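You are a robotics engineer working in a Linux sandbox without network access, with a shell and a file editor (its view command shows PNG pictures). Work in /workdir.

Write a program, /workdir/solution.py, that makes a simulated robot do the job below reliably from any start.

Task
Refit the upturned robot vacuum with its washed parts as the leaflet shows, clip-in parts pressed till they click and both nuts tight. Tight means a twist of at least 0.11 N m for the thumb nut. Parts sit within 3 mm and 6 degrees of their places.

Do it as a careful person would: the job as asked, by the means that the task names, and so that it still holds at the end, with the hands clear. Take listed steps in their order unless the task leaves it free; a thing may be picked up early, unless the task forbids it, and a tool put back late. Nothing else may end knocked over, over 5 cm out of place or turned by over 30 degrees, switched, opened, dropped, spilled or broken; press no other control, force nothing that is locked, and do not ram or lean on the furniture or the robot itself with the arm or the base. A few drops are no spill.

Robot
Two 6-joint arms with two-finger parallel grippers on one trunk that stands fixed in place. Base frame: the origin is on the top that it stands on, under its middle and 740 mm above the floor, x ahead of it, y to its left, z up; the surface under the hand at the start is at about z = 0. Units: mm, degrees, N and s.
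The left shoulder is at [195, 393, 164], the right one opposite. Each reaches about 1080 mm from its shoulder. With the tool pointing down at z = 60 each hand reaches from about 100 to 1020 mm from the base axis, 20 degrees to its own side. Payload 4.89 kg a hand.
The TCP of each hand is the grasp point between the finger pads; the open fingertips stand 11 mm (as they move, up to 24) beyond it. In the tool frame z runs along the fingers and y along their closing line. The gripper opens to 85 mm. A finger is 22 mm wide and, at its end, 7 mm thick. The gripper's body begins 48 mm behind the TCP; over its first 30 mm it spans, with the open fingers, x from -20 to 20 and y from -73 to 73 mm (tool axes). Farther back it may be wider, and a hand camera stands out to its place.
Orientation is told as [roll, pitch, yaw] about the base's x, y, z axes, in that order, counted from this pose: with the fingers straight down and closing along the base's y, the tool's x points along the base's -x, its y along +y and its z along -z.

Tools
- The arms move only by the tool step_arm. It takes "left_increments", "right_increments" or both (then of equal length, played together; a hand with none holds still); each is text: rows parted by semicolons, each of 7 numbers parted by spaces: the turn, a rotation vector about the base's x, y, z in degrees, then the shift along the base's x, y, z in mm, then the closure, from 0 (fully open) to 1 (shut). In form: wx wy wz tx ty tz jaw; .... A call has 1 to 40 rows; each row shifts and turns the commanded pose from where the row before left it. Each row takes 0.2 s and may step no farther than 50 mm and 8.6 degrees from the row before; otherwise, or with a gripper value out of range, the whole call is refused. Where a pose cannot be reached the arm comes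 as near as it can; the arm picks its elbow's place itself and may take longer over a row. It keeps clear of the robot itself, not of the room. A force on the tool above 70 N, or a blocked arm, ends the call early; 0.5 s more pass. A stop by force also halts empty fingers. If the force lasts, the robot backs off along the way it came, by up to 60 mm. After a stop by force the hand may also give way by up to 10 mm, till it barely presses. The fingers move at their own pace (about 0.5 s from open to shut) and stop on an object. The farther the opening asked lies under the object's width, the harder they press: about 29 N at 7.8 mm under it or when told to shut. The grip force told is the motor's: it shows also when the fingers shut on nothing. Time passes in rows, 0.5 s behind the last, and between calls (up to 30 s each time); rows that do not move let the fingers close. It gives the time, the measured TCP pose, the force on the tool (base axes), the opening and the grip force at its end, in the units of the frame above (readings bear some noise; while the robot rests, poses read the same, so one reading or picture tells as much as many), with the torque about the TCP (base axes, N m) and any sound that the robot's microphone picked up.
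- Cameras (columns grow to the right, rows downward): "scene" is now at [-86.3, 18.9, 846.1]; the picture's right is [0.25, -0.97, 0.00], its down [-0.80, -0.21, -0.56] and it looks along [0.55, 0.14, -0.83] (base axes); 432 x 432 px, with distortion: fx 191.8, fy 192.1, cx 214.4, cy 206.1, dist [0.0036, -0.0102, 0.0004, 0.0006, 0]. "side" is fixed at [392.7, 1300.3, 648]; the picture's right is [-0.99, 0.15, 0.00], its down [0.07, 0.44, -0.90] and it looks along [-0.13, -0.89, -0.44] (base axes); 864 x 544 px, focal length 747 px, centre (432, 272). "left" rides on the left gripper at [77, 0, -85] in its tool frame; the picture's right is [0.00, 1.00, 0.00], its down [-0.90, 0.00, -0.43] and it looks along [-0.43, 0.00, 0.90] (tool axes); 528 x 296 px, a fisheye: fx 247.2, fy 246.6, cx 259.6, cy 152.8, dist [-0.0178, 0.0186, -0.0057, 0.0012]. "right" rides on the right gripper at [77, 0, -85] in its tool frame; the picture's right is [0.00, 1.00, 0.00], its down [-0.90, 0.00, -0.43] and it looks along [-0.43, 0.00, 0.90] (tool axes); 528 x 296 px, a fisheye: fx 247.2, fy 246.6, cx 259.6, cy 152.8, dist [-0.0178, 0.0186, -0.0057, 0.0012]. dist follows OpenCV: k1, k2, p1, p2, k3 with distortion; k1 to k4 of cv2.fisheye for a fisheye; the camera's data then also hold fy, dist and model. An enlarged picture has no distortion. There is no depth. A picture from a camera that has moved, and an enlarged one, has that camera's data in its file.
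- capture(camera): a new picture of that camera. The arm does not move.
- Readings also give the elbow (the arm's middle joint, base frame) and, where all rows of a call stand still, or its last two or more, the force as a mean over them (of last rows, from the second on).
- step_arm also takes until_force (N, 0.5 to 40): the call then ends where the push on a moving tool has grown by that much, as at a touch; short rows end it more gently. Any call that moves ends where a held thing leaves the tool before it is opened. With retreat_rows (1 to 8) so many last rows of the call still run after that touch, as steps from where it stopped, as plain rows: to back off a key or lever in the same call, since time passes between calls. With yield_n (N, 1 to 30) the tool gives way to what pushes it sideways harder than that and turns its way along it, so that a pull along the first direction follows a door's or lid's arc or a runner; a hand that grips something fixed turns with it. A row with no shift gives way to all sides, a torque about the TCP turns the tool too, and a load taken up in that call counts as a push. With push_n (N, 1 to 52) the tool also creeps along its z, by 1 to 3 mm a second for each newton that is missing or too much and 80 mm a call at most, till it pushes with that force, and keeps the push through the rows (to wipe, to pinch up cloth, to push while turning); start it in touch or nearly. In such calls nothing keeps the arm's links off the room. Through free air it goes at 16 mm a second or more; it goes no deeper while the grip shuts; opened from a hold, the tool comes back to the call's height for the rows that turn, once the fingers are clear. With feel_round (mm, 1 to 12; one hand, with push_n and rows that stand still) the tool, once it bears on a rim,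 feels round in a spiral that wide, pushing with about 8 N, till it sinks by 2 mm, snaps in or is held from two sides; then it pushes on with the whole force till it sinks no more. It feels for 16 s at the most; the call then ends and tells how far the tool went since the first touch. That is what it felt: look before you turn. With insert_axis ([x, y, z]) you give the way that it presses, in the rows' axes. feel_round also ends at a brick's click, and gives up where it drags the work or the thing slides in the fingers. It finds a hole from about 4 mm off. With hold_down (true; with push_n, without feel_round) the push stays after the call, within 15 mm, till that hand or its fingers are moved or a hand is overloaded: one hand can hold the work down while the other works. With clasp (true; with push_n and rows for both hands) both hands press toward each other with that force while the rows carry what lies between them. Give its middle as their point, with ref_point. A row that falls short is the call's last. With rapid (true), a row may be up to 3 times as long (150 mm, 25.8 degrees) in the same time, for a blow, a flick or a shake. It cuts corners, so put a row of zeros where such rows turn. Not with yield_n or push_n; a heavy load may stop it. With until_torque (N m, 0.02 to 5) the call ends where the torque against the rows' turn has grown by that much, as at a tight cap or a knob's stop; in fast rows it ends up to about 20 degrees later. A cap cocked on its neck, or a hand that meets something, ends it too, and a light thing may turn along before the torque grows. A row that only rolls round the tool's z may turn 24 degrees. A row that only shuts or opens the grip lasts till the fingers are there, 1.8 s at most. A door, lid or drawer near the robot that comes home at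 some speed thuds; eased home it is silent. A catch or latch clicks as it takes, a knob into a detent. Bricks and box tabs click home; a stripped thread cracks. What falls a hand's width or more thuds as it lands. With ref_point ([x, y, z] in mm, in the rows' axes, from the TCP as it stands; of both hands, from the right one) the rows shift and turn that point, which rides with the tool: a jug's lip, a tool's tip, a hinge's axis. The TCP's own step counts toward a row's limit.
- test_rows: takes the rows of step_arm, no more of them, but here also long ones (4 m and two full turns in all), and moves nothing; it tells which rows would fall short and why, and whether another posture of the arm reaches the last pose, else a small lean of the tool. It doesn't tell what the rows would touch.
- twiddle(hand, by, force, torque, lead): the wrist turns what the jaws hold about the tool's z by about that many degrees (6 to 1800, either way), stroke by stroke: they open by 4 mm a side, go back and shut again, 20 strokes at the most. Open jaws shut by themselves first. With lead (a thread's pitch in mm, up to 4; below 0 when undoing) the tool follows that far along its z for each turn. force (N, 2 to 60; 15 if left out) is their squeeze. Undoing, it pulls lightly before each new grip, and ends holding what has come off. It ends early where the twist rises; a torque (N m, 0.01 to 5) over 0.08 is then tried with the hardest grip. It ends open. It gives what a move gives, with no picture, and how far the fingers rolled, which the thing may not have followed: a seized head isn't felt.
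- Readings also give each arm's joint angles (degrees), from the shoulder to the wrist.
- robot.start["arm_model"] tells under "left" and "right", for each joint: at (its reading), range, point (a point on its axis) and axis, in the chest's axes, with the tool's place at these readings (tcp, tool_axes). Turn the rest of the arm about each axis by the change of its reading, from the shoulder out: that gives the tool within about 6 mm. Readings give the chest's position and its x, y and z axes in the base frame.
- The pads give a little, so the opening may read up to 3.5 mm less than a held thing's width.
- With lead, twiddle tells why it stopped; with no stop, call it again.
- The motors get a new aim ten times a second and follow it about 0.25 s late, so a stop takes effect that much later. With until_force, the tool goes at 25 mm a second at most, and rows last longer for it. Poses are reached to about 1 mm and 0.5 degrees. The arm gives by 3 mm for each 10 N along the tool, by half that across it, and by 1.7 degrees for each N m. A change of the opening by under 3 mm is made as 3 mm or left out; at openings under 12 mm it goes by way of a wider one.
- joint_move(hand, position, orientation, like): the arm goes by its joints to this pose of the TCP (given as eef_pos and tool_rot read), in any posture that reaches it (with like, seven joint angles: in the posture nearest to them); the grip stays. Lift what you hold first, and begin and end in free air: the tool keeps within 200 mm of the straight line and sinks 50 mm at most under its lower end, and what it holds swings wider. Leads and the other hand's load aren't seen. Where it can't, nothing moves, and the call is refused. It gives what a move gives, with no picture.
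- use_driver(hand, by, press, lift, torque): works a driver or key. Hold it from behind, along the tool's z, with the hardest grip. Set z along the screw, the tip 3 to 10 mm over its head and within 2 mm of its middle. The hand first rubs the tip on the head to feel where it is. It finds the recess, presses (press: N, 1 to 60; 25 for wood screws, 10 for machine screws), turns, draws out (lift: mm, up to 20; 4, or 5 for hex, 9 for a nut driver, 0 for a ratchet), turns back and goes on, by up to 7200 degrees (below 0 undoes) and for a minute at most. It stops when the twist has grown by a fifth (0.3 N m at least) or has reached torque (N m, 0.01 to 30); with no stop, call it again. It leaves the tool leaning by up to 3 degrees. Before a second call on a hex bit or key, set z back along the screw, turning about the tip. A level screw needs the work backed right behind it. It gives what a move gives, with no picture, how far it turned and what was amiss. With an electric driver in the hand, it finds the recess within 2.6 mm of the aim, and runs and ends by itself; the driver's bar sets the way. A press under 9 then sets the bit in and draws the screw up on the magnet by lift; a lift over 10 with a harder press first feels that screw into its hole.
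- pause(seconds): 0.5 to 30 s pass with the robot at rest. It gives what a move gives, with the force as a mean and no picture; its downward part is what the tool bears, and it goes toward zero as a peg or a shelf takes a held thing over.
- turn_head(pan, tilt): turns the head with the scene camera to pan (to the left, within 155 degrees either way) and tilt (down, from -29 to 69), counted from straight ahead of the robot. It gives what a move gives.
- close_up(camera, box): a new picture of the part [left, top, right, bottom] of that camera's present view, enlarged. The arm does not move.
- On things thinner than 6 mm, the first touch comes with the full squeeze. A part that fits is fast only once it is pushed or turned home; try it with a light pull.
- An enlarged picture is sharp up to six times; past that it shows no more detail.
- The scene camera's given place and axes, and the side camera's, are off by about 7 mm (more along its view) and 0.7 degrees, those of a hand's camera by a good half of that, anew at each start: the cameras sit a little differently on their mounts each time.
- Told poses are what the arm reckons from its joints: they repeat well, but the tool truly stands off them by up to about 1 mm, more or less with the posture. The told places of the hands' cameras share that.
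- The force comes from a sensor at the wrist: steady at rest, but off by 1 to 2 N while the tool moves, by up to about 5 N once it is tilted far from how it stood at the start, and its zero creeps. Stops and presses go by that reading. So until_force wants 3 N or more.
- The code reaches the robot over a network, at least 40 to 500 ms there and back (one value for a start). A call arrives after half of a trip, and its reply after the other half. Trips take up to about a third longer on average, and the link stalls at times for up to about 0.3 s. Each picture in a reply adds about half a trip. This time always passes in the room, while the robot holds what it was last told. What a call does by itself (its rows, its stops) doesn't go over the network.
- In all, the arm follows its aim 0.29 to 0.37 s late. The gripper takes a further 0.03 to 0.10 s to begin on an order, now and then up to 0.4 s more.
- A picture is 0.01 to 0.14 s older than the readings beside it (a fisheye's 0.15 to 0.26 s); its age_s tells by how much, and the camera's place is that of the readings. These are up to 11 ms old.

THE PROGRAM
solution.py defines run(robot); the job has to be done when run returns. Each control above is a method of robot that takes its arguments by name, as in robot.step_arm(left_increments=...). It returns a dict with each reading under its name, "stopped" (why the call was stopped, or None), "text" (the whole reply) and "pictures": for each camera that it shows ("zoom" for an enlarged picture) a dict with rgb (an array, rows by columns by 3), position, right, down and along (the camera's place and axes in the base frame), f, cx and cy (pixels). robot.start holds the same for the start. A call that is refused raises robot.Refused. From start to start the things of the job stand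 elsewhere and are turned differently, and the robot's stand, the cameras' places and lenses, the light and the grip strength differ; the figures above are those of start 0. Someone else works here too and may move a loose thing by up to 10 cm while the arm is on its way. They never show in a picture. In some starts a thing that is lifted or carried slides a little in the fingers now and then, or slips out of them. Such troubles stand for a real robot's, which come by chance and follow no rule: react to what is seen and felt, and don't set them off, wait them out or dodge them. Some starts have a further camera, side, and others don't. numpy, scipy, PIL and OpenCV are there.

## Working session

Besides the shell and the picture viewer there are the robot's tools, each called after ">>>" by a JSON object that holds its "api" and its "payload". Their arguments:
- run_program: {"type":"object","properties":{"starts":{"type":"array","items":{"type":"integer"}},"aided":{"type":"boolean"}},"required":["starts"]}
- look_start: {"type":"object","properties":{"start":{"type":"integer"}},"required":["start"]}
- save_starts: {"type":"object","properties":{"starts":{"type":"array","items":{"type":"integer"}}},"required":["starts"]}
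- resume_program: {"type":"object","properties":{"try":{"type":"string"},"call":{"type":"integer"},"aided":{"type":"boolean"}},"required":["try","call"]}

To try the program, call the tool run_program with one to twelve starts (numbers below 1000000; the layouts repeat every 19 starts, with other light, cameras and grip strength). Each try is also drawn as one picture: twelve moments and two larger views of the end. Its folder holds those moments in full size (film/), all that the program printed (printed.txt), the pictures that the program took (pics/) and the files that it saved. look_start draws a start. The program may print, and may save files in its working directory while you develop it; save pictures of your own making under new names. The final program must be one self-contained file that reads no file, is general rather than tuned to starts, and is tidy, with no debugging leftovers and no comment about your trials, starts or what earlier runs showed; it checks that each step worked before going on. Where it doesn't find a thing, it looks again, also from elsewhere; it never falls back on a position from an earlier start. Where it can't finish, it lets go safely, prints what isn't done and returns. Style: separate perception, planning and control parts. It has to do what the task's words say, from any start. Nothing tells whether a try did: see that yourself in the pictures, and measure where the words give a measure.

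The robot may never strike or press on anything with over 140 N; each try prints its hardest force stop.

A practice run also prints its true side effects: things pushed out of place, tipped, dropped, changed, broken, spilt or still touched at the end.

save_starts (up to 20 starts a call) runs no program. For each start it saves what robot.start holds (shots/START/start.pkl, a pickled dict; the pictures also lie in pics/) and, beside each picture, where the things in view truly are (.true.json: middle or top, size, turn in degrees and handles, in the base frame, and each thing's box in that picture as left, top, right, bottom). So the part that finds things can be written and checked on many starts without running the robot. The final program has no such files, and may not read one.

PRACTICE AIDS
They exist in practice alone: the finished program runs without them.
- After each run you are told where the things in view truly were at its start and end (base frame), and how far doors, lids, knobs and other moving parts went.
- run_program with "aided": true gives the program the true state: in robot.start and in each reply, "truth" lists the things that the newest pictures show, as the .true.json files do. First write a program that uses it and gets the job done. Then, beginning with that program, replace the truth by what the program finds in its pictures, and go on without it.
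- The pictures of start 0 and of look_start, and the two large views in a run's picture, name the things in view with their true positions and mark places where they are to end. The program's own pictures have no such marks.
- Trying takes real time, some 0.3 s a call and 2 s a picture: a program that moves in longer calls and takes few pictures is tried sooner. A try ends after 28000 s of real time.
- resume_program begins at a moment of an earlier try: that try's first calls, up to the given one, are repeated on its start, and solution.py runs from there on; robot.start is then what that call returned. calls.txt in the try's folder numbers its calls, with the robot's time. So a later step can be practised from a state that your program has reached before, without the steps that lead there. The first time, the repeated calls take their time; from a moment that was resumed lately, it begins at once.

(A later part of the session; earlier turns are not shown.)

```bash
cd /workdir && cat src/30_perception.py src/40_planning.py
```

```text
# ======================================================================================
# Perception
# ======================================================================================

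DIRECTIONS = 8      # edge directions told apart in a search
RESTING = np.array([20, 20, 0.6, 0.2, 0.2, 10])     # how far a resting thing may be from a first guess
LEANING = np.array([20, 20, 4, 6, 6, 10])           # the same for one that has fallen over
FINE = (2, 1.2, 0.8, 0.8)       # how far edges are looked for, step by step, round a good guess


def camera_pose(picture):
    pose = np.eye(4)
    u, _, vt = np.linalg.svd(np.array([picture["right"], picture["down"], picture["along"]]).T)
    pose[:3, :3], pose[:3, 3] = u @ vt, picture["position"]
    return pose


@dataclass
class Fit:
    pose: np.ndarray
    support: float      # share of the outline in view that shows as edges
    amount: float       # number of outline points that do
    colour: float = 1.0
    exposed: float = 1.0    # share of the outline that is in view

    @property
    def quality(self):
        return self.support * np.sqrt(self.colour * self.exposed) * min(1.0, self.amount / 20)

    @property
    def merit(self):
        """Ranks fits of one thing that lie in different ways; the likelier ways count for more."""
        odds = np.interp(tilt(self.pose), (2, 4, 100, 130), (1.18, 1, 1, 0.9))
        return odds * self.support * (self.colour * self.amount) ** 0.2


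NOTHING = Fit(np.eye(4), 0, 0)


class View:
    """An enlarged picture from a hand's camera."""

    def __init__(self, picture, mount, distance, blockers):
        self.told = camera_pose(picture)
        self.camera = self.told @ twist(mount)
        self.focal, self.centre = picture["f"], np.array([picture["cx"], picture["cy"]]) - 0.5
        self.image = cv2.GaussianBlur(picture["rgb"].astype(np.float32), (0, 0), 0.8)
        self.size = np.array(self.image.shape[1::-1])
        self.scale = self.focal / distance
        self.blockers = list(blockers)      # shapes, with their poses, that stand before the camera
        self._likeness = {}

    @property
    def eye(self):
        return self.camera[:3, 3]

    def pixels(self, points):
        """Where points given in the camera's frame show."""
        return points[..., :2] / np.maximum(points[..., 2:], 1.0) * self.focal + self.centre

    def inside(self, pixels, margin=5):
        return ((pixels > margin) & (pixels < self.size - 1 - margin)).all(-1)

    def free(self, points):
        """Which points of the room are in the picture and not behind a blocker."""
        seen = self.inside(self.pixels(carry(invert(self.camera), points)))
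        for shape, pose in self.blockers:
            back = invert(pose)
            seen &= ~shape.hides(carry(back, points), carry(back, self.eye), 1.2)
        return seen

    def outline(self, shape, pose):
        points, tangents, weights = shape.outline(carry(invert(pose), self.eye))
        seen = self.free(carry(pose, points))
        return points[seen], tangents[seen], weights[seen]

    def normals(self, points, tangents):
        """Directions in the picture across edges that are given in the camera's frame."""
        return unit(self.pixels(points + 0.1 * tangents) - self.pixels(points))[:, ::-1] * [1, -1]

    def edges_near(self, pixels, normals, reach):
        """The likeliest edge within reach across each pixel, and its contrast."""
        steps = np.arange(-np.ceil(reach) - 1, np.ceil(reach) + 1.1, 0.5)
        across = pixels[:, None] + normals[:, None] * steps[:, None]
        profile = 0
        for along in (-3, -1.5, 0, 1.5, 3):
            at = (across + along * normals[:, None, ::-1] * [1, -1]).astype(np.float32)
            profile = profile + cv2.remap(self.image, at[..., 0], at[..., 1], cv2.INTER_LINEAR,
                                          borderMode=cv2.BORDER_REPLICATE) / 5
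        slope = np.linalg.norm(profile[:, 2:] - profile[:, :-2], axis=2)
        before, here, after = slope[:, :-2], slope[:, 1:-1], slope[:, 2:]
        contrast = here / (profile[:, 2:-2].mean(2) + 25) * ((here > before) & (here >= after))
        best = (np.sqrt(contrast) * np.exp(-0.5 * (steps[2:-2] / (0.6 * reach)) ** 2)).argmax(1)
        at = np.arange(len(best)), best
        between = 0.25 * (before[at] - after[at]) / np.minimum(before[at] - 2 * here[at] + after[at], -1e-6)
        return pixels + normals * (steps[2:-2][best] + np.clip(between, -0.5, 0.5))[:, None], contrast[at]

    @cached_property
    def ridges(self):
        """For each direction, how surely an edge runs close by."""
        light = self.image.mean(2, keepdims=True) + 25
        du, dv = (cv2.Sobel(self.image, cv2.CV_32F, a, 1 - a) / (8 * light) for a in (1, 0))
        field = cv2.GaussianBlur(np.dstack([(du * du - dv * dv).sum(2), (2 * du * dv).sum(2)]), (0, 0), 0.8)
        power = np.linalg.norm(field, axis=2) + 1e-9
        strength = power / (power + 0.03 ** 2) * (power / cv2.dilate(power, np.ones((3, 3)))) ** 4
        width = 2 * int(round(1.2 * self.scale)) + 1
        kernel = cv2.getStructuringElement(cv2.MORPH_ELLIPSE, (width, width))
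        layers = []
        for angle in np.arange(DIRECTIONS) * 2 * np.pi / DIRECTIONS:
            agreement = np.maximum(field @ np.float32([np.cos(angle), np.sin(angle)]) / power, 0) ** 3
            layers.append(cv2.GaussianBlur(cv2.dilate(strength * agreement, kernel), (0, 0), 0.6 * self.scale))
        return np.array(layers)

    @cached_property
    def tone(self):
        """Brightness, red over green and blue over green, all against the picture's grey."""
        logs = np.log(cv2.GaussianBlur(self.image, (0, 0), 1.0) + 8)
        sample = logs[::4, ::4].reshape(-1, 3)
        logs -= np.median(sample[sample.min(1) >= np.percentile(sample.min(1), 45)], axis=0)
        return np.dstack([logs.mean(2), logs[..., 0] - logs[..., 1], logs[..., 2] - logs[..., 1]])

    def likeness(self, colour):
        if colour not in self._likeness:
            leeway = 0.1 + 0.3 * np.hypot(*colour[1:])
            gap = (self.tone - colour) / (0.4, leeway, leeway)
            self._likeness[colour] = np.exp(-0.5 * (gap ** 2).sum(2))
        return self._likeness[colour]

    def sample(self, layers, which, points, offsets):
        """Values of the layers where the points show after each offset; all in the camera's frame."""
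        x, y, z = (np.float32(points[:, i]) + np.float32(offsets[:, i, None]) for i in range(3))
        z = np.float32(self.focal) / np.maximum(z, 1)
        u = np.clip(x * z + np.float32(self.centre[0] + 0.5), 0, self.size[0] - 1).astype(np.int32)
        v = np.clip(y * z + np.float32(self.centre[1] + 0.5), 0, self.size[1] - 1).astype(np.int32)
        return layers.ravel()[(which * self.size[1] + v) * self.size[0] + u]

    def colour_match(self, shape, pose, offsets=np.zeros((1, 3))):
        """How well the shape's colours show at the pose, shifted by each offset."""
        back, values = invert(self.camera), []
        for colour, spots in shape.spots:
            points = carry(pose, spots)
            if len(offsets) == 1:
                points = points[self.free(points)]
            values.append(self.sample(self.likeness(colour), 0, carry(back, points), offsets @ back[:3, :3].T))
        values = np.hstack(values + [np.full((len(offsets), 1), 0.8)])
        return values.mean(1)

    def match(self, shape, pose, offsets, masked=False):
        """How well the shape shows at the pose, shifted by each offset."""
        points, tangents, weights = (self.outline(shape, pose) if masked
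                                     else shape.outline(carry(invert(pose), self.eye)))
        if len(points) < 8:
            return np.zeros(len(offsets))
        some = np.linspace(0, len(points) - 1, min(len(points), 80)).astype(int)
        back = invert(self.camera)
        seen = back @ pose
        points, weights = carry(seen, points[some]), weights[some]
        normals = self.normals(points, tangents[some] @ seen[:3, :3].T)
        which = np.round(np.arctan2(normals[:, 1], normals[:, 0]) * DIRECTIONS / np.pi).astype(int) % DIRECTIONS
        edges = self.sample(self.ridges, which, points, offsets @ back[:3, :3].T) @ weights / weights.sum()
        return edges * np.sqrt(self.colour_match(shape, pose, offsets))


class Trace:
    """A shape's outline, paired with the edges found near it in one view."""

    def __init__(self, view, shape, pose, reach):
        self.view = view
        self.points, tangents, self.weights = view.outline(shape, pose)
        self.count = self.weights.sum()
        if not len(self.points):
            self.found = self.normals = np.zeros((0, 2))
            self.scale = 1.0
            return
        seen = invert(view.camera) @ pose
        points = carry(seen, self.points)
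        self.scale = view.focal / np.median(points[:, 2])
        self.normals = view.normals(points, tangents @ seen[:3, :3].T)
        self.found, contrast = view.edges_near(view.pixels(points), self.normals, max(2.0, reach * self.scale))
        self.weights = self.weights * np.clip((contrast - 0.015) / 0.03, 0, 1)

    def misfit(self, seen):
        """Distances in mm from the outline to its edges, for a pose in the camera's frame."""
        return ((self.view.pixels(carry(seen, self.points)) - self.found) * self.normals).sum(1) / self.scale

    def fit(self, pose):
        close = np.abs(self.misfit(invert(self.view.camera) @ pose)) < 0.35 + 0.6 / self.scale
        amount = (self.weights * close).sum()
        return Fit(pose, amount / max(self.count, 1e-6), amount)


def adjust(traces, seen_from, values, spreads, reach):
    """One robust least-squares step; seen_from(values) gives each trace's pose in its camera's frame."""
    def misfit(v):
        return np.concatenate([trace.misfit(pose) for trace, pose in zip(traces, seen_from(v))])

    start = misfit(values)
    slopes = np.array([(misfit(values + 1e-3 * e) - start) / 1e-3 for e in np.eye(len(values))]).T
    trust = np.concatenate([trace.weights for trace in traces]) / 0.4 ** 2
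    step = np.zeros(len(values))
    for _ in range(4):
        weights = trust / (1 + ((start + slopes @ step) / max(0.15, 0.25 * reach)) ** 2)
        step = -np.linalg.solve(slopes.T @ (slopes * weights[:, None]) + np.diag(1 / spreads ** 2),
                                slopes.T @ (weights * start) + values / spreads ** 2)
    return values + step


def refine(view, shape, guess, spreads=RESTING, frame=None, reaches=(3, 2, 1.2, 0.8), start=None):
    """Fits the shape's pose to the picture's edges. The spreads count in the axes of the frame."""
    frame = shift(*guess[:3, 3]) if frame is None else frame
    rest, back = invert(frame) @ guess, invert(view.camera)
    values = np.zeros(6) if start is None else difference(np.eye(4), invert(frame) @ start @ invert(rest))
    for reach in reaches:
        trace = Trace(view, shape, frame @ twist(values) @ rest, reach)
        values = adjust([trace], lambda v: [back @ frame @ twist(v) @ rest], values, spreads, reach)
    fit = trace.fit(frame @ twist(values) @ rest)
    fit.colour = view.colour_match(shape, fit.pose)[0]
    fit.exposed = trace.count / max(shape.outline(carry(invert(fit.pose), view.eye))[2].sum(), trace.count, 1)
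    return fit


def fit_seated(view, shape, pose, turns):
    """Fits a shape whose place is known closely, beginning with each of these turns."""
    fits = [refine(view, shape, pose @ spin(Z, turn), np.array([1.5, 1.5, 0.3, 0.3, 0.3, 3]), reaches=FINE)
            for turn in turns]
    return max(fits, key=lambda fit: fit.quality)


def peaks(found, count, apart, pose_of=lambda item: item):
    """The best of the scored items, no two closer than the given distance."""
    best = []
    for _, item in sorted(found, key=lambda pair: -pair[0]):
        if all(np.linalg.norm(pose_of(item)[:3, 3] - pose_of(other)[:3, 3]) > apart for other in best):
            best.append(item)
            if len(best) == count:
                break
    return best


def search(view, shape, period, centre, span, count=5, yaw=0.0, fallen=None):
    """Fits of a shape that rests on the level of the centre, within the span round it; best first.

    It stands upright, unless the turn by which it has fallen over is given.
    """
    pitch, tile = 2.5, 80
    rest, spreads = (np.eye(4), RESTING) if fallen is None else (shape.resting(fallen), LEANING)
    steps = np.arange(-tile / 2, tile / 2, pitch)
    offsets = np.array(grid(steps, steps, 0))
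    turns = yaw + np.linspace(0, period, int(np.radians(period) * shape.radius / 3.5) + 1, endpoint=False)
    tiles = np.arange(-np.ceil(span / tile - 0.5), np.ceil(span / tile - 0.5) + 1) * tile
    found = []
    for middle in centre + np.array(grid(tiles, tiles, 0)):
        pixels = view.pixels(carry(invert(view.camera), middle + offsets))
        some = offsets[view.inside(pixels) & (np.abs(middle + offsets - centre).max(1) <= span)]
        for turn in turns if len(some) > 1 else ():
            pose = shift(*middle) @ spin(Z, turn) @ rest
            scores = view.match(shape, pose, some)
            found += [(scores[i], shift(*some[i]) @ pose) for i in np.argsort(-scores)[:3 if period else 60]]
    fits = [refine(view, shape, pose, spreads) for pose in peaks(found, 12, 6)]
    return peaks([(fit.quality, fit) for fit in fits], count, 18, lambda fit: fit.pose)


def calibrate(views, poses, shape):
    """A camera's error on its mount, from views of the vacuum and its pose in each of them."""
    told, vacuum = [view.told for view in views], raised(level(poses[0]), -poses[0][2, 3])
    spreads = np.r_[[5, 5, 5, 0.6, 0.6, 0.6], [20, 20, 0.5, 0.05, 0.05, 5],
                    np.tile([0.4, 0.4, 0.4, 0.08, 0.08, 0.08], len(views))]

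    def seen_from(v):
        return [invert(stepped(camera @ twist(v[:6]), v[12 + 6 * i:18 + 6 * i])) @ stepped(vacuum, v[6:12])
                for i, camera in enumerate(told)]

    traces = [Trace(view, shape, pose, 0.8) for view, pose in zip(views, poses)]
    values = np.zeros(len(spreads))
    for reach in (40, 10, 3, 1, 0.6, 0.6):
        values = adjust(traces, seen_from, values, spreads, reach)
    strays = np.abs(values[12:]).reshape(-1, 6)[:, :3].max()
    return values[:6], level(stepped(vacuum, values[6:12])), strays


def fit_slid(view, shape, expected, pinch):
    """Fits a part that may have slid down between the pads; pinch is the tool's frame at the fingertips."""
    fits = [refine(view, shape, raised(expected, -slide), np.array([0.3, 0.5, leeway, 0.3, 0.3, 0.5]), pinch, FINE[1:])
            for slide, leeway in [(0, 0.3)] + [(slide, 1.2) for slide in np.arange(3, 16, 1.5)]]
    best = max(fits, key=lambda fit: fit.support)
    return best if best.support > fits[0].support + 0.07 else fits[0]


def fit_swung(view, shape, expected, pinch):
    """Fits a part that has slid and swung. Of two poses that look alike, the nearer one is taken."""
    offsets = np.array([(x, 0, z) for x in np.arange(-14, 15, 1.5) for z in np.arange(-4, 20, 1.5)]) @ pinch[:3, :3].T
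    found = []
    for turn in range(-60, 61, 3):
        pose = pinch @ spin(Y, turn) @ invert(pinch) @ expected
        scores = view.match(shape, pose, offsets, masked=True)
        found.append((scores.max(), shift(*offsets[scores.argmax()]) @ pose))
    fits = [refine(view, shape, expected, np.array([8, 0.6, 8, 0.8, 15, 0.8]), pinch, FINE, start)
            for start in [expected] + peaks(found, 6, 1.0)]
    return max(fits, key=lambda fit: fit.support - 0.003 * np.abs(difference(expected, fit.pose)).max())
# ======================================================================================
# Planning
# ======================================================================================

DOWN = spin(Y, 180)     # the tool with its fingers straight down, closing along y
CLEAR = 112.0           # fingers and parts travel with their lowest point this high
LOOKOUT = 72.0          # a part is looked at from this high over its grip
WRIST = 242.0           # this far behind the TCP
LEANS = (-25, 40)       # how far the tool may lean, close over a tray
FEET = {"left": np.array([60, 420]), "right": np.array([60, -420])}     # where the arms stand


def tool_pose(position, yaw=0.0, lean=0.0):
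    """A lean tips the wrist away from the camera's side."""
    return shift(*position) @ spin(Z, yaw) @ spin(Y, lean) @ DOWN


def tool_yaw(pose):
    return np.degrees(np.arctan2(-pose[0, 1], pose[1, 1]))


def lean_of(pose):
    return np.degrees(np.arctan2(pose[2, 0], -pose[2, 2]))


def excess_lean(pose):
    return lean_of(pose) - np.clip(lean_of(pose), *LEANS)


def backed(tool, distance):
    """The tool drawn up, square to its closing line."""
    return shift(*distance * unit(Z - tool[2, 1] * tool[:3, 1])) @ tool


@dataclass
class Grasp:
    touch: Touch
    part: np.ndarray
    hold: np.ndarray    # the tool's pose in the part's frame

    @property
    def tool(self):
        return self.part @ self.hold


def touching(touch, turn=0.0, lean=0.0):
    """The tool's pose, in a part's frame, that puts the fingertips at their place."""
    corner = 11 * abs(np.sin(np.radians(lean)))
    return tool_pose(touch.tip + corner * Z, touch.turn + turn, lean) @ shift(z=-fingertip(touch.width))


def symmetries(kind, pose):
    """The poses in which the part looks as it does in this one."""
    return [pose @ spin(Z, turn) for turn in np.arange(0, 360, kind.period or 30)]


def awkwardness(tool):
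    """Grows with the tool's lean and as the camera swings away from the robot's side."""
    lean = np.degrees(np.arccos(np.clip(-tool[2, 2], -1, 1)))
    return lean + 0.05 * abs(tool_yaw(tool)) + 10 * (abs(tool_yaw(tool)) > 110)


def distinct(grasps):
    return list({tuple(np.round(grasp.tool, 2).ravel()): grasp for grasp in grasps}.values())


def tool_choices(kind, touch, pose):
    """Ways to put the fingertips at their place on a part, the easiest first."""
    grasps = [Grasp(touch, part, touching(touch, flip, lean))
              for part in symmetries(kind, pose) for flip in (0, 180) for lean in kind.leans]
    return sorted(distinct(grasps), key=lambda grasp: awkwardness(grasp.tool))


def clamping_choices(kind, pose):
    """Grasps that close along the line round which a part fell, at various leans."""
    if not kind.period:
        pose = pose @ spin(Z, np.degrees(np.arctan2(pose[2, 1], pose[2, 0])))
    grasps = []
    for touch, part, flip in product(kind.clamps, symmetries(kind, pose), (0, 180)):
        square = tool_pose(touch.tip, touch.turn + flip)
        lean = lean_of(part @ square)
        if abs((part @ square)[2, 1]) < 0.5:
            grasps += [Grasp(touch, part, square @ spin(Y, other - lean) @ shift(z=6 - fingertip(touch.width)))
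                       for other in {np.clip(lean, *LEANS), *LEANS, 0} if abs(other - lean) < abs(lean) + 26]
    for grasp in grasps:
        sunk = kind.shape.footing(pose)[2] + 1.5 - lowest_tip(grasp.tool, grasp.touch.width)
        grasp.hold = invert(grasp.part) @ raised(grasp.tool, max(sunk, 0))
    return distinct(grasps)


def crowding(grasp, vacuum):
    """Grows as the vacuum stands in the way of the open gripper or of the camera's line of sight."""
    half = max(grasp.touch.width / 2 + 25, 46)
    points = carry(invert(vacuum) @ grasp.tool, np.array(grid((-20, 20), (-half, 0, half), -28) + [(60, 0, -28)]))
    return 3 * np.maximum(RADIUS - np.hypot(*points[:, :2].T), 0) @ (points[:, 2] < TOP + 10)


def grip_choices(kind, pose, failed, vacuum):
    """Grasps of a loose part, the easiest first; those like the tool's failed poses come later."""
    def cost(grasp):
        likeness = [(invert(tool) @ grasp.tool).diagonal()[:2] for tool in failed
                    if np.linalg.norm(tool[:3, 3] - grasp.tool[:3, 3]) < 30]
        repeating = sum(30 * (x > 0.99) + 20 * y ** 2 for x, y in likeness)
        return awkwardness(grasp.tool) + crowding(grasp, vacuum) + repeating

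    def righting(grasp):
        """Grows with the lean that stands the part up, most where that puts the camera under the tool."""
        lean = lean_of(grasp.hold)
        return 2 * abs(lean) + 200 * (lean < -55) + 100 * abs(grasp.tool[2, 1])

    if kind.clamps and tilt(pose) > 20:
        return sorted(clamping_choices(kind, pose), key=lambda grasp: cost(grasp) + righting(grasp))
    return sorted(tool_choices(kind, kind.grip, pose), key=cost)


def seat_choices(kind, seat, held):
    """Poses of a held part at its seat, the easiest first; held is its pose in the tool's frame."""
    if kind.period:
        choices = symmetries(kind, seat)
    else:
        choices = [seat @ spin(Z, turn - tool_yaw(invert(held))) for turn in kind.turns]
    return sorted(choices, key=lambda pose: awkwardness(pose @ invert(held)))


def tipped(shape, goal, held):
    """The goal tipped as far as spares the tool too great a lean. Let go, the part drops back onto its foot.

    For a part that was gripped upside down the tool leans farther, the more so if the part is wide.
    """
    tool = goal @ invert(held)
    tip = excess_lean(tool)
    tip -= np.clip(tip - 45, 0, 35 if shape.radius > 20 else 20)
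    return shift(*shape.footing(goal)) @ shape.resting(tool @ spin(Y, -tip) @ held)


def rest_choices(kind, shape, place, held):
    """Poses in which to let go of a held part at that place, the easiest first."""
    return sorted((tipped(shape, pose, held) for pose in symmetries(kind, place)),
                  key=lambda pose: awkwardness(pose @ invert(held)))


def dragging_choices(kind, pose):
    """Tool poses that put the fingertips on top of a flat part, the easiest first."""
    point = carry(pose, np.array([8, 0, kind.push.tip[2]]))
    return [touching(Touch(point + offset * Y, yaw, 14), 0, lean)
            for offset in (0, -15) for lean in (15, 30) for yaw in (-45, -30, -60, 0)]


def turned_like(kind, pose, other):
    """Of the poses in which the part looks the same, the one turned most like the other pose."""
    if kind is NUT and pose[:3, 2] @ other[:3, 2] < 0:
        pose = pose @ OVERTURNED
    gap = heading(invert(pose) @ other)
    return pose @ spin(Z, gap - wrap(gap, kind.period) if kind.period else gap)


def centred(tool, grasp):
    """Where a part ends up when fingers shut on it: in their middle and square to them."""
    slack = (invert(tool) @ grasp.tool)[:3, 3]
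    return tool @ shift(slack[0], 0, slack[2]) @ invert(grasp.hold)


def hovering(kind, goal, held):
    """The tool's pose from which the camera sees a held part and its seat."""
    tool = goal @ invert(held)
    return shift(*20 * unit(-tool[:3, 0] * [1, 1, 0])) @ raised(tool, max(CLEAR, kind.entry + 40) - goal[2, 3])


def lowest_tip(tool, opening):
    return carry(tool, np.array(grid((-11, 11), (0,), fingertip(opening))))[:, 2].min()


def has_room(tool, side, vacuum):
    """Whether the wrist keeps off the vacuum and the leaflet that leans behind it, and the forearm off the bench.

    The forearm's end hangs low when the tool points away from the arm's foot.
    """
    ahead, aside, height = carry(tool, -WRIST * Z) - vacuum[:3, 3]
    return (ahead < 60 + 0.6 * height and (height > 140 or np.hypot(ahead, aside) > RADIUS + 90)
            and unit(tool[:2, 3] - FEET[side]) @ tool[:2, 2] < 0.66)


def remoteness(place, side):
    """How far the place is from the middle of that arm's reach."""
    return abs(np.linalg.norm(place[:2, 3] - FEET[side]) - 480)


def sides_by_ease(point):
    """Both sides; the right one comes first unless only the left hand gets there upright."""
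    upright = {side: 255 < np.linalg.norm(point[:2] - foot) < 870 for side, foot in FEET.items()}
    return ("left", "right") if upright["left"] and not upright["right"] else ("right", "left")


def straight(start, goal, stride, swing, middle_yaw):
    """Poses on the way to the goal; the tool's yaw stays within half a turn of the middle yaw."""
    yaws = [middle_yaw + wrap(tool_yaw(pose) - middle_yaw) for pose in (start, goal)]
    first, last = (stepped(pose, np.r_[0, 0, 0, 0, 0, -yaw]) for pose, yaw in zip((start, goal), yaws))
    change = difference(first, last)
    turn = np.hypot(yaws[1] - yaws[0], np.linalg.norm(change[3:]))
    count = int(np.ceil(max(np.linalg.norm(change[:3]) / stride, turn / swing, 1)))
    return [stepped(stepped(first, t * change), np.r_[0, 0, 0, 0, 0, yaws[0] + t * (yaws[1] - yaws[0])])
            for t in np.arange(1, count + 1) / count]


def over_and_down(start, goal, hang):
    """Corners of a way that crosses above everything; hang is how far things reach below the TCP."""
    height = CLEAR + hang
    if np.linalg.norm(goal[:2, 3] - start[:2, 3]) < 8 and np.abs(difference(start, goal)[3:]).max() < 8:
        return [goal]
    up, over = (raised(pose, max(0.0, height - pose[2, 3])) for pose in (start, goal))
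    return [pose for pose, low in ((up, start), (over, goal)) if low[2, 3] < height] + [goal]


def tool_by_joints(model, chest, joints):
    """The tool's pose for these joint angles."""
    pose = np.eye(4)
    for angle, at, point, axis in zip(joints, model["at"], model["point"], model["axis"]):
        pose = pose @ shift(*point) @ spin(np.array(axis), angle - at) @ invert(shift(*point))
    tool = shift(*model["tcp"])
    tool[:3, :3] = Rotation.from_matrix(np.array(model["tool_axes"]).T).as_matrix()
    return shift(*chest) @ pose @ tool
```

```bash
cd /workdir && cat src/50_control.py; ls runs/047_start119/pics | wc -l; sed -n 1,260p runs/047_start119/calls.txt | awk '{printf "%s %s %s | ", $1,$2,$4} NR%8==0{print ""}'
```

```text
# ======================================================================================
# Control
# ======================================================================================

WIDEST = 85.0


class Setback(Exception):
    """Something did not go as planned; the step may be tried again."""


class Hand:
    """One arm with its gripper and its camera."""

    def __init__(self, robot, side):
        self.robot, self.side, self.reply = robot, side, robot.start
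        self.aim, self.opening = self.pose, WIDEST      # what the arm and the fingers were last told
        self.middle_yaw = 45 if side == "right" else -45
        self.model, self.chest = robot.start["arm_model"][side], robot.start["chest position"]
        self.lens = robot.start["pictures"][side]
        self.socket = invert(self.pose) @ camera_pose(self.lens)
        self.mount = None           # the camera's error on its socket, once measured
        self.load, self.clicks = None, 0

    def reading(self, name):
        return self.reply[f"{self.side}_{name}"]

    @property
    def pose(self):
        roll, pitch, yaw = self.reading("tool_rot")
        return shift(*self.reading("eef_pos")) @ spin(Z, yaw) @ spin(Y, pitch) @ spin(X, roll) @ DOWN

    @property
    def width(self):
        return self.reading("grip_width")

    @property
    def gripping(self):
        return self.reading("grip_force") > 1.5 and self.width > 2.5

    @property
    def hang(self):
        """How far the load reaches below the TCP. Empty fingers allow for a part astray on the vacuum."""
        return self.load.hang if self.load else 55.0

    @property
    def pinch(self):
        """The tool's frame, moved out to where the fingertips hold a part."""
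        return self.pose @ shift(z=fingertip(self.width) - 5)

    def _way(self, corners, stride, swing):
        poses = [self.aim]
        for corner in corners:
            poses += straight(poses[-1], corner, stride, swing, self.middle_yaw)
        return poses[1:]

    def _rows(self, poses, opening):
        aim, rows, closure = self.aim, [], np.clip(1 - opening / WIDEST, 0, 1)
        for pose in poses:
            step = np.round(difference(aim, pose), 1)
            aim = stepped(aim, step)
            rows.append(" ".join(f"{v:.1f}" for v in (*step[3:], *step[:3])) + f" {closure:.3f}")
        return {f"{self.side}_increments": "; ".join(rows)}, aim

    def _hear(self, reply):
        self.reply = reply
        self.clicks += any(sound in reply.get("heard", "") for sound in ("snap", "click"))
        stopped = reply["stopped"] or ("out of reach" if "hand out of reach" in reply["text"] else None)
        if stopped:
            self.aim = self.pose
        return stopped

    def play(self, poses, **options):
        """Goes through the poses, one in each row. Returns why it was stopped, if it was."""
        false_alarms = 0
        while poses:
            rows, aim = self._rows(poses[:40], self.opening)
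            reply = self.robot.step_arm(**rows, **options)
            self.aim = aim
            stopped = self._hear(reply)
            if self.load and not self.gripping:
                raise Setback(f"the {self.load.kind.name} slipped out of the fingers")
            if not stopped:
                poses = poses[40:]
            elif "left the tool" in stopped and false_alarms < 5:
                false_alarms += 1
                row = min(int(re.search(r"row (\d+)", stopped + " row 1").group(1)), len(poses) - 1)
                poses = self._way([poses[row]], 10, 4) + poses[row + 1:]
            else:
                return stopped
        return None

    def can_go(self, corners, opening=None):
        rows, _ = self._rows(self._way(corners, 1000, 45), self.opening if opening is None else opening)
        return "fall short" not in self.robot.test_rows(**rows)["text"]

    def go(self, *corners, stride=35):
        """Moves through free air and comes to rest."""
        way = self._way(corners, stride, 8)
        stopped = self.play(way + way[-1:] * 2)
        if stopped or np.linalg.norm(self.reading("wrist_force")) > 15:
            raise Setback(f"the {self.side} hand was stopped on its way")
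        if np.abs(difference(self.pose, corners[-1])).max() > 12:
            raise Setback(f"the {self.side} hand fell short of its goal")
        self.trim(0.8, 0.4)

    def trim(self, distance, angle):
        """Takes out what the tool stands off its aim by more than this."""
        goal = self.aim
        for _ in range(2):
            error = difference(self.aim, self.pose)
            error *= np.abs(error) > np.repeat([distance, angle], 3)
            if error.any():
                self.aim = stepped(self.aim, error)
                self.play(self._way([goal], 10, 4) + [goal])

    def rise(self, height, stride=8):
        self.go(raised(self.aim, height), stride=stride)

    def retreat(self):
        """Rises to the travelling height from wherever the tool has come to stand."""
        for _ in range(3):
            self.aim = self.pose
            gap = CLEAR + self.hang - self.aim[2, 3]
            if gap > 2:
                way = self._way([raised(self.aim, gap)], 12, 8)
                self.play(way + way[-1:] * 2)
        self.aim = self.pose

    def slide(self, goal):
        """Moves slowly, in touch with something."""
        self.play(self._way([goal], 5, 8))

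    def route(self, goal):
        return over_and_down(self.aim, goal, self.hang)

    def travel(self, goal):
        self.go(*self.route(goal))

    def feel(self, legs, force):
        """Moves on by legs of (goal, stride) till the push has grown by the force. Tells whether it did."""
        poses = [self.aim]
        for goal, stride in legs:
            poses += straight(poses[-1], goal, stride, 3, self.middle_yaw)
        stopped = self.play(poses[1:], until_force=force)
        if stopped:
            here = self.pose[:3, 3]
            nearest = min(poses, key=lambda pose: np.linalg.norm(pose[:3, 3] - here))
            along = unit(poses[-1][:3, 3] - poses[0][:3, 3])
            self.aim = shift(*along * ((here - nearest[:3, 3]) @ along)) @ nearest
        return stopped is not None

    def press(self, force, way):
        """Presses straight down, over this way and the arm's give at the most."""
        return self.feel([(raised(self.aim, -way - 0.5 * force), 1)], force)

    def feel_round(self):
        """Circles on a rim, pressing lightly, till what is held sinks in."""
        self.play([self.aim] * 2, push_n=8, feel_round=2.5, insert_axis=[0, 0, -1])
        self.aim = self.pose

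    def twiddle(self, torque, lead):
        """Screws on what lies between the fingers, for a while. Returns why it was stopped, if it was."""
        stopped = self._hear(self.robot.twiddle(hand=self.side, by=1800, force=15, torque=torque, lead=lead))
        self.aim, self.opening = self.pose, self.width
        return stopped

    def spread(self, opening):
        self.opening = opening
        self.play([self.aim] * 2)

    def swing(self, joints):
        """Goes to a posture along a straight line of joint angles."""
        now = np.array(self.reading("joint angles"))
        poses = [tool_by_joints(self.model, self.chest, now + t * (joints - now)) for t in np.linspace(0, 1, 31)]
        offset = difference(poses[0], self.aim)
        self.play(self._way([stepped(pose, offset) for pose in poses[1:]], 45, 8))
        self.aim = self.pose

    def gaze(self, point, distance, yaw, lean):
        """The tool's pose from which the camera sees the point clear of the fingers."""
        tool = tool_pose(ORIGIN, yaw, lean)
        return shift(*(point - carry(tool @ self.socket, distance * unit(Z - 0.12 * Y)))) @ tool

    def look(self, point, span):
        """An enlarged picture of what lies within the span round the point."""
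        x, y, z = carry(invert(self.pose @ self.socket), point)
        distance, lens = np.linalg.norm([x, y, z]), self.lens
        middle = (lens["cx"], lens["cy"]) + lens["f"] * np.arctan2(np.hypot(x, y), z) * unit(np.array([x, y]))
        half = max(44, lens["f"] * np.arctan2(span, distance))
        limit = np.array(lens["rgb"].shape[1::-1]) - 1
        box = np.r_[np.clip(middle - half, 0, limit - 88), np.clip(middle + half, 88, limit)]
        picture = self.robot.close_up(camera=self.side, box=[int(v) for v in box])["pictures"]["zoom"]
        mount = np.zeros(6) if self.mount is None else self.mount
        return View(picture, mount, distance, [(hand_shape(self.width), self.pose)])


class Crew:
    """Both hands. One works at a time while the other is folded away over the trunk."""

    READY = {"left": tool_pose((400, 450, 330)), "right": tool_pose((400, -450, 330))}
    READY_JOINTS = np.array([-28, -25, 0, 112, 87, 90, -28])
    AWAY_JOINTS = np.array([75, -45, 0, 90, 45, 90, 0])

    def __init__(self, robot):
        self.hands = {side: Hand(robot, side) for side in ("left", "right")}
        self.active, self.away = self.hands["left"], None

    def call(self, side):
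        """The hand of that side, with the other one out of its way."""
        hand, other = self.hands[side], self.active
        if hand is not other:
            other.travel(self.READY[other.side])
            other.swing(self.AWAY_JOINTS)
            if hand is self.away:
                hand.swing(self.READY_JOINTS)
            self.active, self.away = hand, other
        return hand
350
1 0.1 test_rows | 2 4.1 step_arm | 3 4.2 close_up | 4 7.5 step_arm | 5 14.4 step_arm | 6 14.6 test_rows | 7 17.2 step_arm | 8 17.3 close_up | 
9 18.7 test_rows | 10 21.9 step_arm | 11 22.0 close_up | 12 31.7 test_rows | 13 35.2 step_arm | 14 35.4 close_up | 15 37.2 test_rows | 16 39.5 step_arm | 
17 39.7 close_up | 18 41.3 test_rows | 19 44.5 step_arm | 20 44.7 close_up | 21 46.1 test_rows | 22 49.2 step_arm | 23 49.4 close_up | 24 51.1 test_rows | 
25 53.5 step_arm | 26 53.6 close_up | 27 57.0 test_rows | 28 57.2 test_rows | 29 57.4 test_rows | 30 57.6 test_rows | 31 63.5 step_arm | 32 63.7 close_up | 
33 64.1 test_rows | 34 68.3 step_arm | 35 69.6 step_arm | 36 69.8 close_up | 37 71.7 step_arm | 38 71.9 test_rows | 39 78.4 step_arm | 40 78.6 close_up | 
41 78.9 close_up | 42 82.0 step_arm | 43 83.1 step_arm | 44 88.8 step_arm | 45 90.2 step_arm | 46 92.1 step_arm | 47 92.3 test_rows | 48 94.7 step_arm | 
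49 98.8 step_arm | 50 100.7 step_arm | 51 102.1 step_arm | 52 102.2 close_up | 53 104.9 test_rows | 54 105.1 test_rows | 55 105.2 test_rows | 56 105.4 test_rows | 
57 105.5 test_rows | 58 105.7 test_rows | 59 105.9 test_rows | 60 106.1 test_rows | 61 106.3 test_rows | 62 106.5 test_rows | 63 111.8 step_arm | 64 116.3 step_arm | 
65 117.4 step_arm | 66 119.2 step_arm | 67 122.1 step_arm | 68 122.3 test_rows | 69 122.5 test_rows | 70 122.6 test_rows | 71 125.6 step_arm | 72 125.8 close_up | 
73 126.2 test_rows | 74 130.3 step_arm | 75 131.7 step_arm | 76 131.9 close_up | 77 133.6 step_arm | 78 133.7 test_rows | 79 138.3 step_arm | 80 138.4 close_up | 
81 138.7 close_up | 82 141.8 step_arm | 83 142.9 step_arm | 84 144.1 step_arm | 85 146.6 step_arm | 86 151.7 step_arm | 87 153.1 step_arm | 88 155.1 step_arm | 
89 163.3 step_arm | 90 164.5 step_arm | 91 171.4 step_arm | 92 178.2 step_arm | 93 178.3 test_rows | 94 182.1 step_arm | 95 182.3 close_up | 96 184.0 test_rows | 
97 186.4 step_arm | 98 186.5 close_up | 99 188.4 test_rows | 100 191.5 step_arm | 101 192.7 step_arm | 102 192.8 close_up | 103 194.4 test_rows | 104 197.5 step_arm | 
105 198.7 step_arm | 106 198.9 close_up | 107 200.5 test_rows | 108 202.6 step_arm | 109 202.8 close_up | 110 204.5 test_rows | 111 208.2 step_arm | 112 208.4 close_up | 
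113 208.9 test_rows | 114 213.0 step_arm | 115 215.0 step_arm | 116 215.2 close_up | 117 217.0 step_arm | 118 217.2 test_rows | 119 221.1 step_arm | 120 221.3 close_up | 
121 221.6 close_up | 122 224.9 step_arm | 123 226.1 step_arm | 124 227.2 step_arm | 125 230.0 step_arm | 126 231.4 step_arm | 127 233.4 step_arm | 128 233.5 test_rows | 
129 237.9 step_arm | 130 241.3 step_arm | 131 243.2 step_arm | 132 244.6 step_arm | 133 244.8 close_up | 134 248.4 test_rows | 135 252.6 step_arm | 136 252.8 close_up | 
137 253.2 test_rows | 138 257.4 step_arm | 139 258.7 step_arm | 140 258.9 close_up | 141 260.7 step_arm | 142 260.9 test_rows | 143 267.5 step_arm | 144 267.6 close_up | 
145 267.9 close_up | 146 270.8 step_arm | 147 272.1 step_arm | 148 274.5 step_arm | 149 278.0 step_arm | 150 284.8 step_arm | 151 291.6 step_arm | 152 291.7 test_rows | 
153 296.3 step_arm | 154 296.5 close_up | 155 297.8 close_up | 156 308.8 test_rows | 157 313.2 step_arm | 158 314.8 step_arm | 159 316.2 step_arm | 160 318.3 step_arm | 
161 318.5 test_rows | 162 324.2 step_arm | 163 324.4 close_up | 164 325.7 close_up | 165 336.2 test_rows | 166 337.5 step_arm | 167 337.7 close_up | 168 339.0 close_up | 
169 350.2 test_rows | 170 354.4 step_arm | 171 355.7 step_arm | 172 357.1 step_arm | 173 359.2 step_arm | 174 359.4 test_rows | 175 365.1 step_arm | 176 365.3 close_up | 
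177 365.8 test_rows | 178 369.9 step_arm | 179 371.5 step_arm | 180 372.9 step_arm | 181 375.0 step_arm | 182 376.5 step_arm | 183 381.1 step_arm | 184 382.2 step_arm | 
185 389.0 step_arm | 186 395.7 step_arm | 187 395.9 test_rows | 188 399.9 step_arm | 189 401.0 step_arm | 190 401.2 close_up | 191 402.5 close_up | 192 415.3 test_rows | 
193 419.3 step_arm | 194 419.5 close_up | 195 421.6 test_rows | 196 426.3 step_arm | 197 426.5 close_up | 198 429.9 test_rows | 199 434.8 step_arm | 200 435.0 close_up | 
201 438.7 test_rows | 202 443.7 step_arm | 203 444.0 close_up | 204 447.5 test_rows | 205 452.4 step_arm | 206 452.6 close_up | 207 455.8 test_rows | 208 460.8 step_arm | 
209 461.0 close_up | 210 469.1 step_arm | 211 475.9 step_arm | 212 482.7 step_arm | 213 482.8 test_rows | 214 487.4 step_arm | 215 487.6 close_up | 216 489.0 test_rows | 
217 493.1 step_arm | 218 494.5 step_arm | 219 495.9 step_arm | 220 498.0 step_arm | 221 498.2 test_rows | 222 504.0 step_arm | 223 504.2 close_up | 224 505.3 test_rows | 
225 509.4 step_arm | 226 511.4 step_arm | 227 512.3 step_arm | 228 513.7 step_arm | 229 515.8 step_arm | 230 516.0 test_rows | 231 517.5 step_arm | 232 517.7 close_up | 
233 518.9 test_rows | 234 523.0 step_arm | 235 524.4 step_arm | 236 525.7 step_arm | 237 527.9 step_arm | 238 529.2 step_arm | 239 533.8 step_arm | 240 540.5 step_arm | 
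241 547.3 step_arm | 242 547.5 test_rows | 243 551.4 step_arm | 244 551.6 close_up | 245 552.8 close_up | 246 564.8 test_rows | 247 569.1 step_arm | 248 569.3 close_up | 
249 570.7 close_up | 250 584.2 test_rows | 251 587.1 step_arm | 252 587.3 close_up | 253 590.2 test_rows | 254 594.9 step_arm | 255 595.1 close_up | 256 598.5 test_rows | 
257 603.5 step_arm | 258 604.6 step_arm | 259 604.8 close_up | 260 608.2 test_rows | 
```

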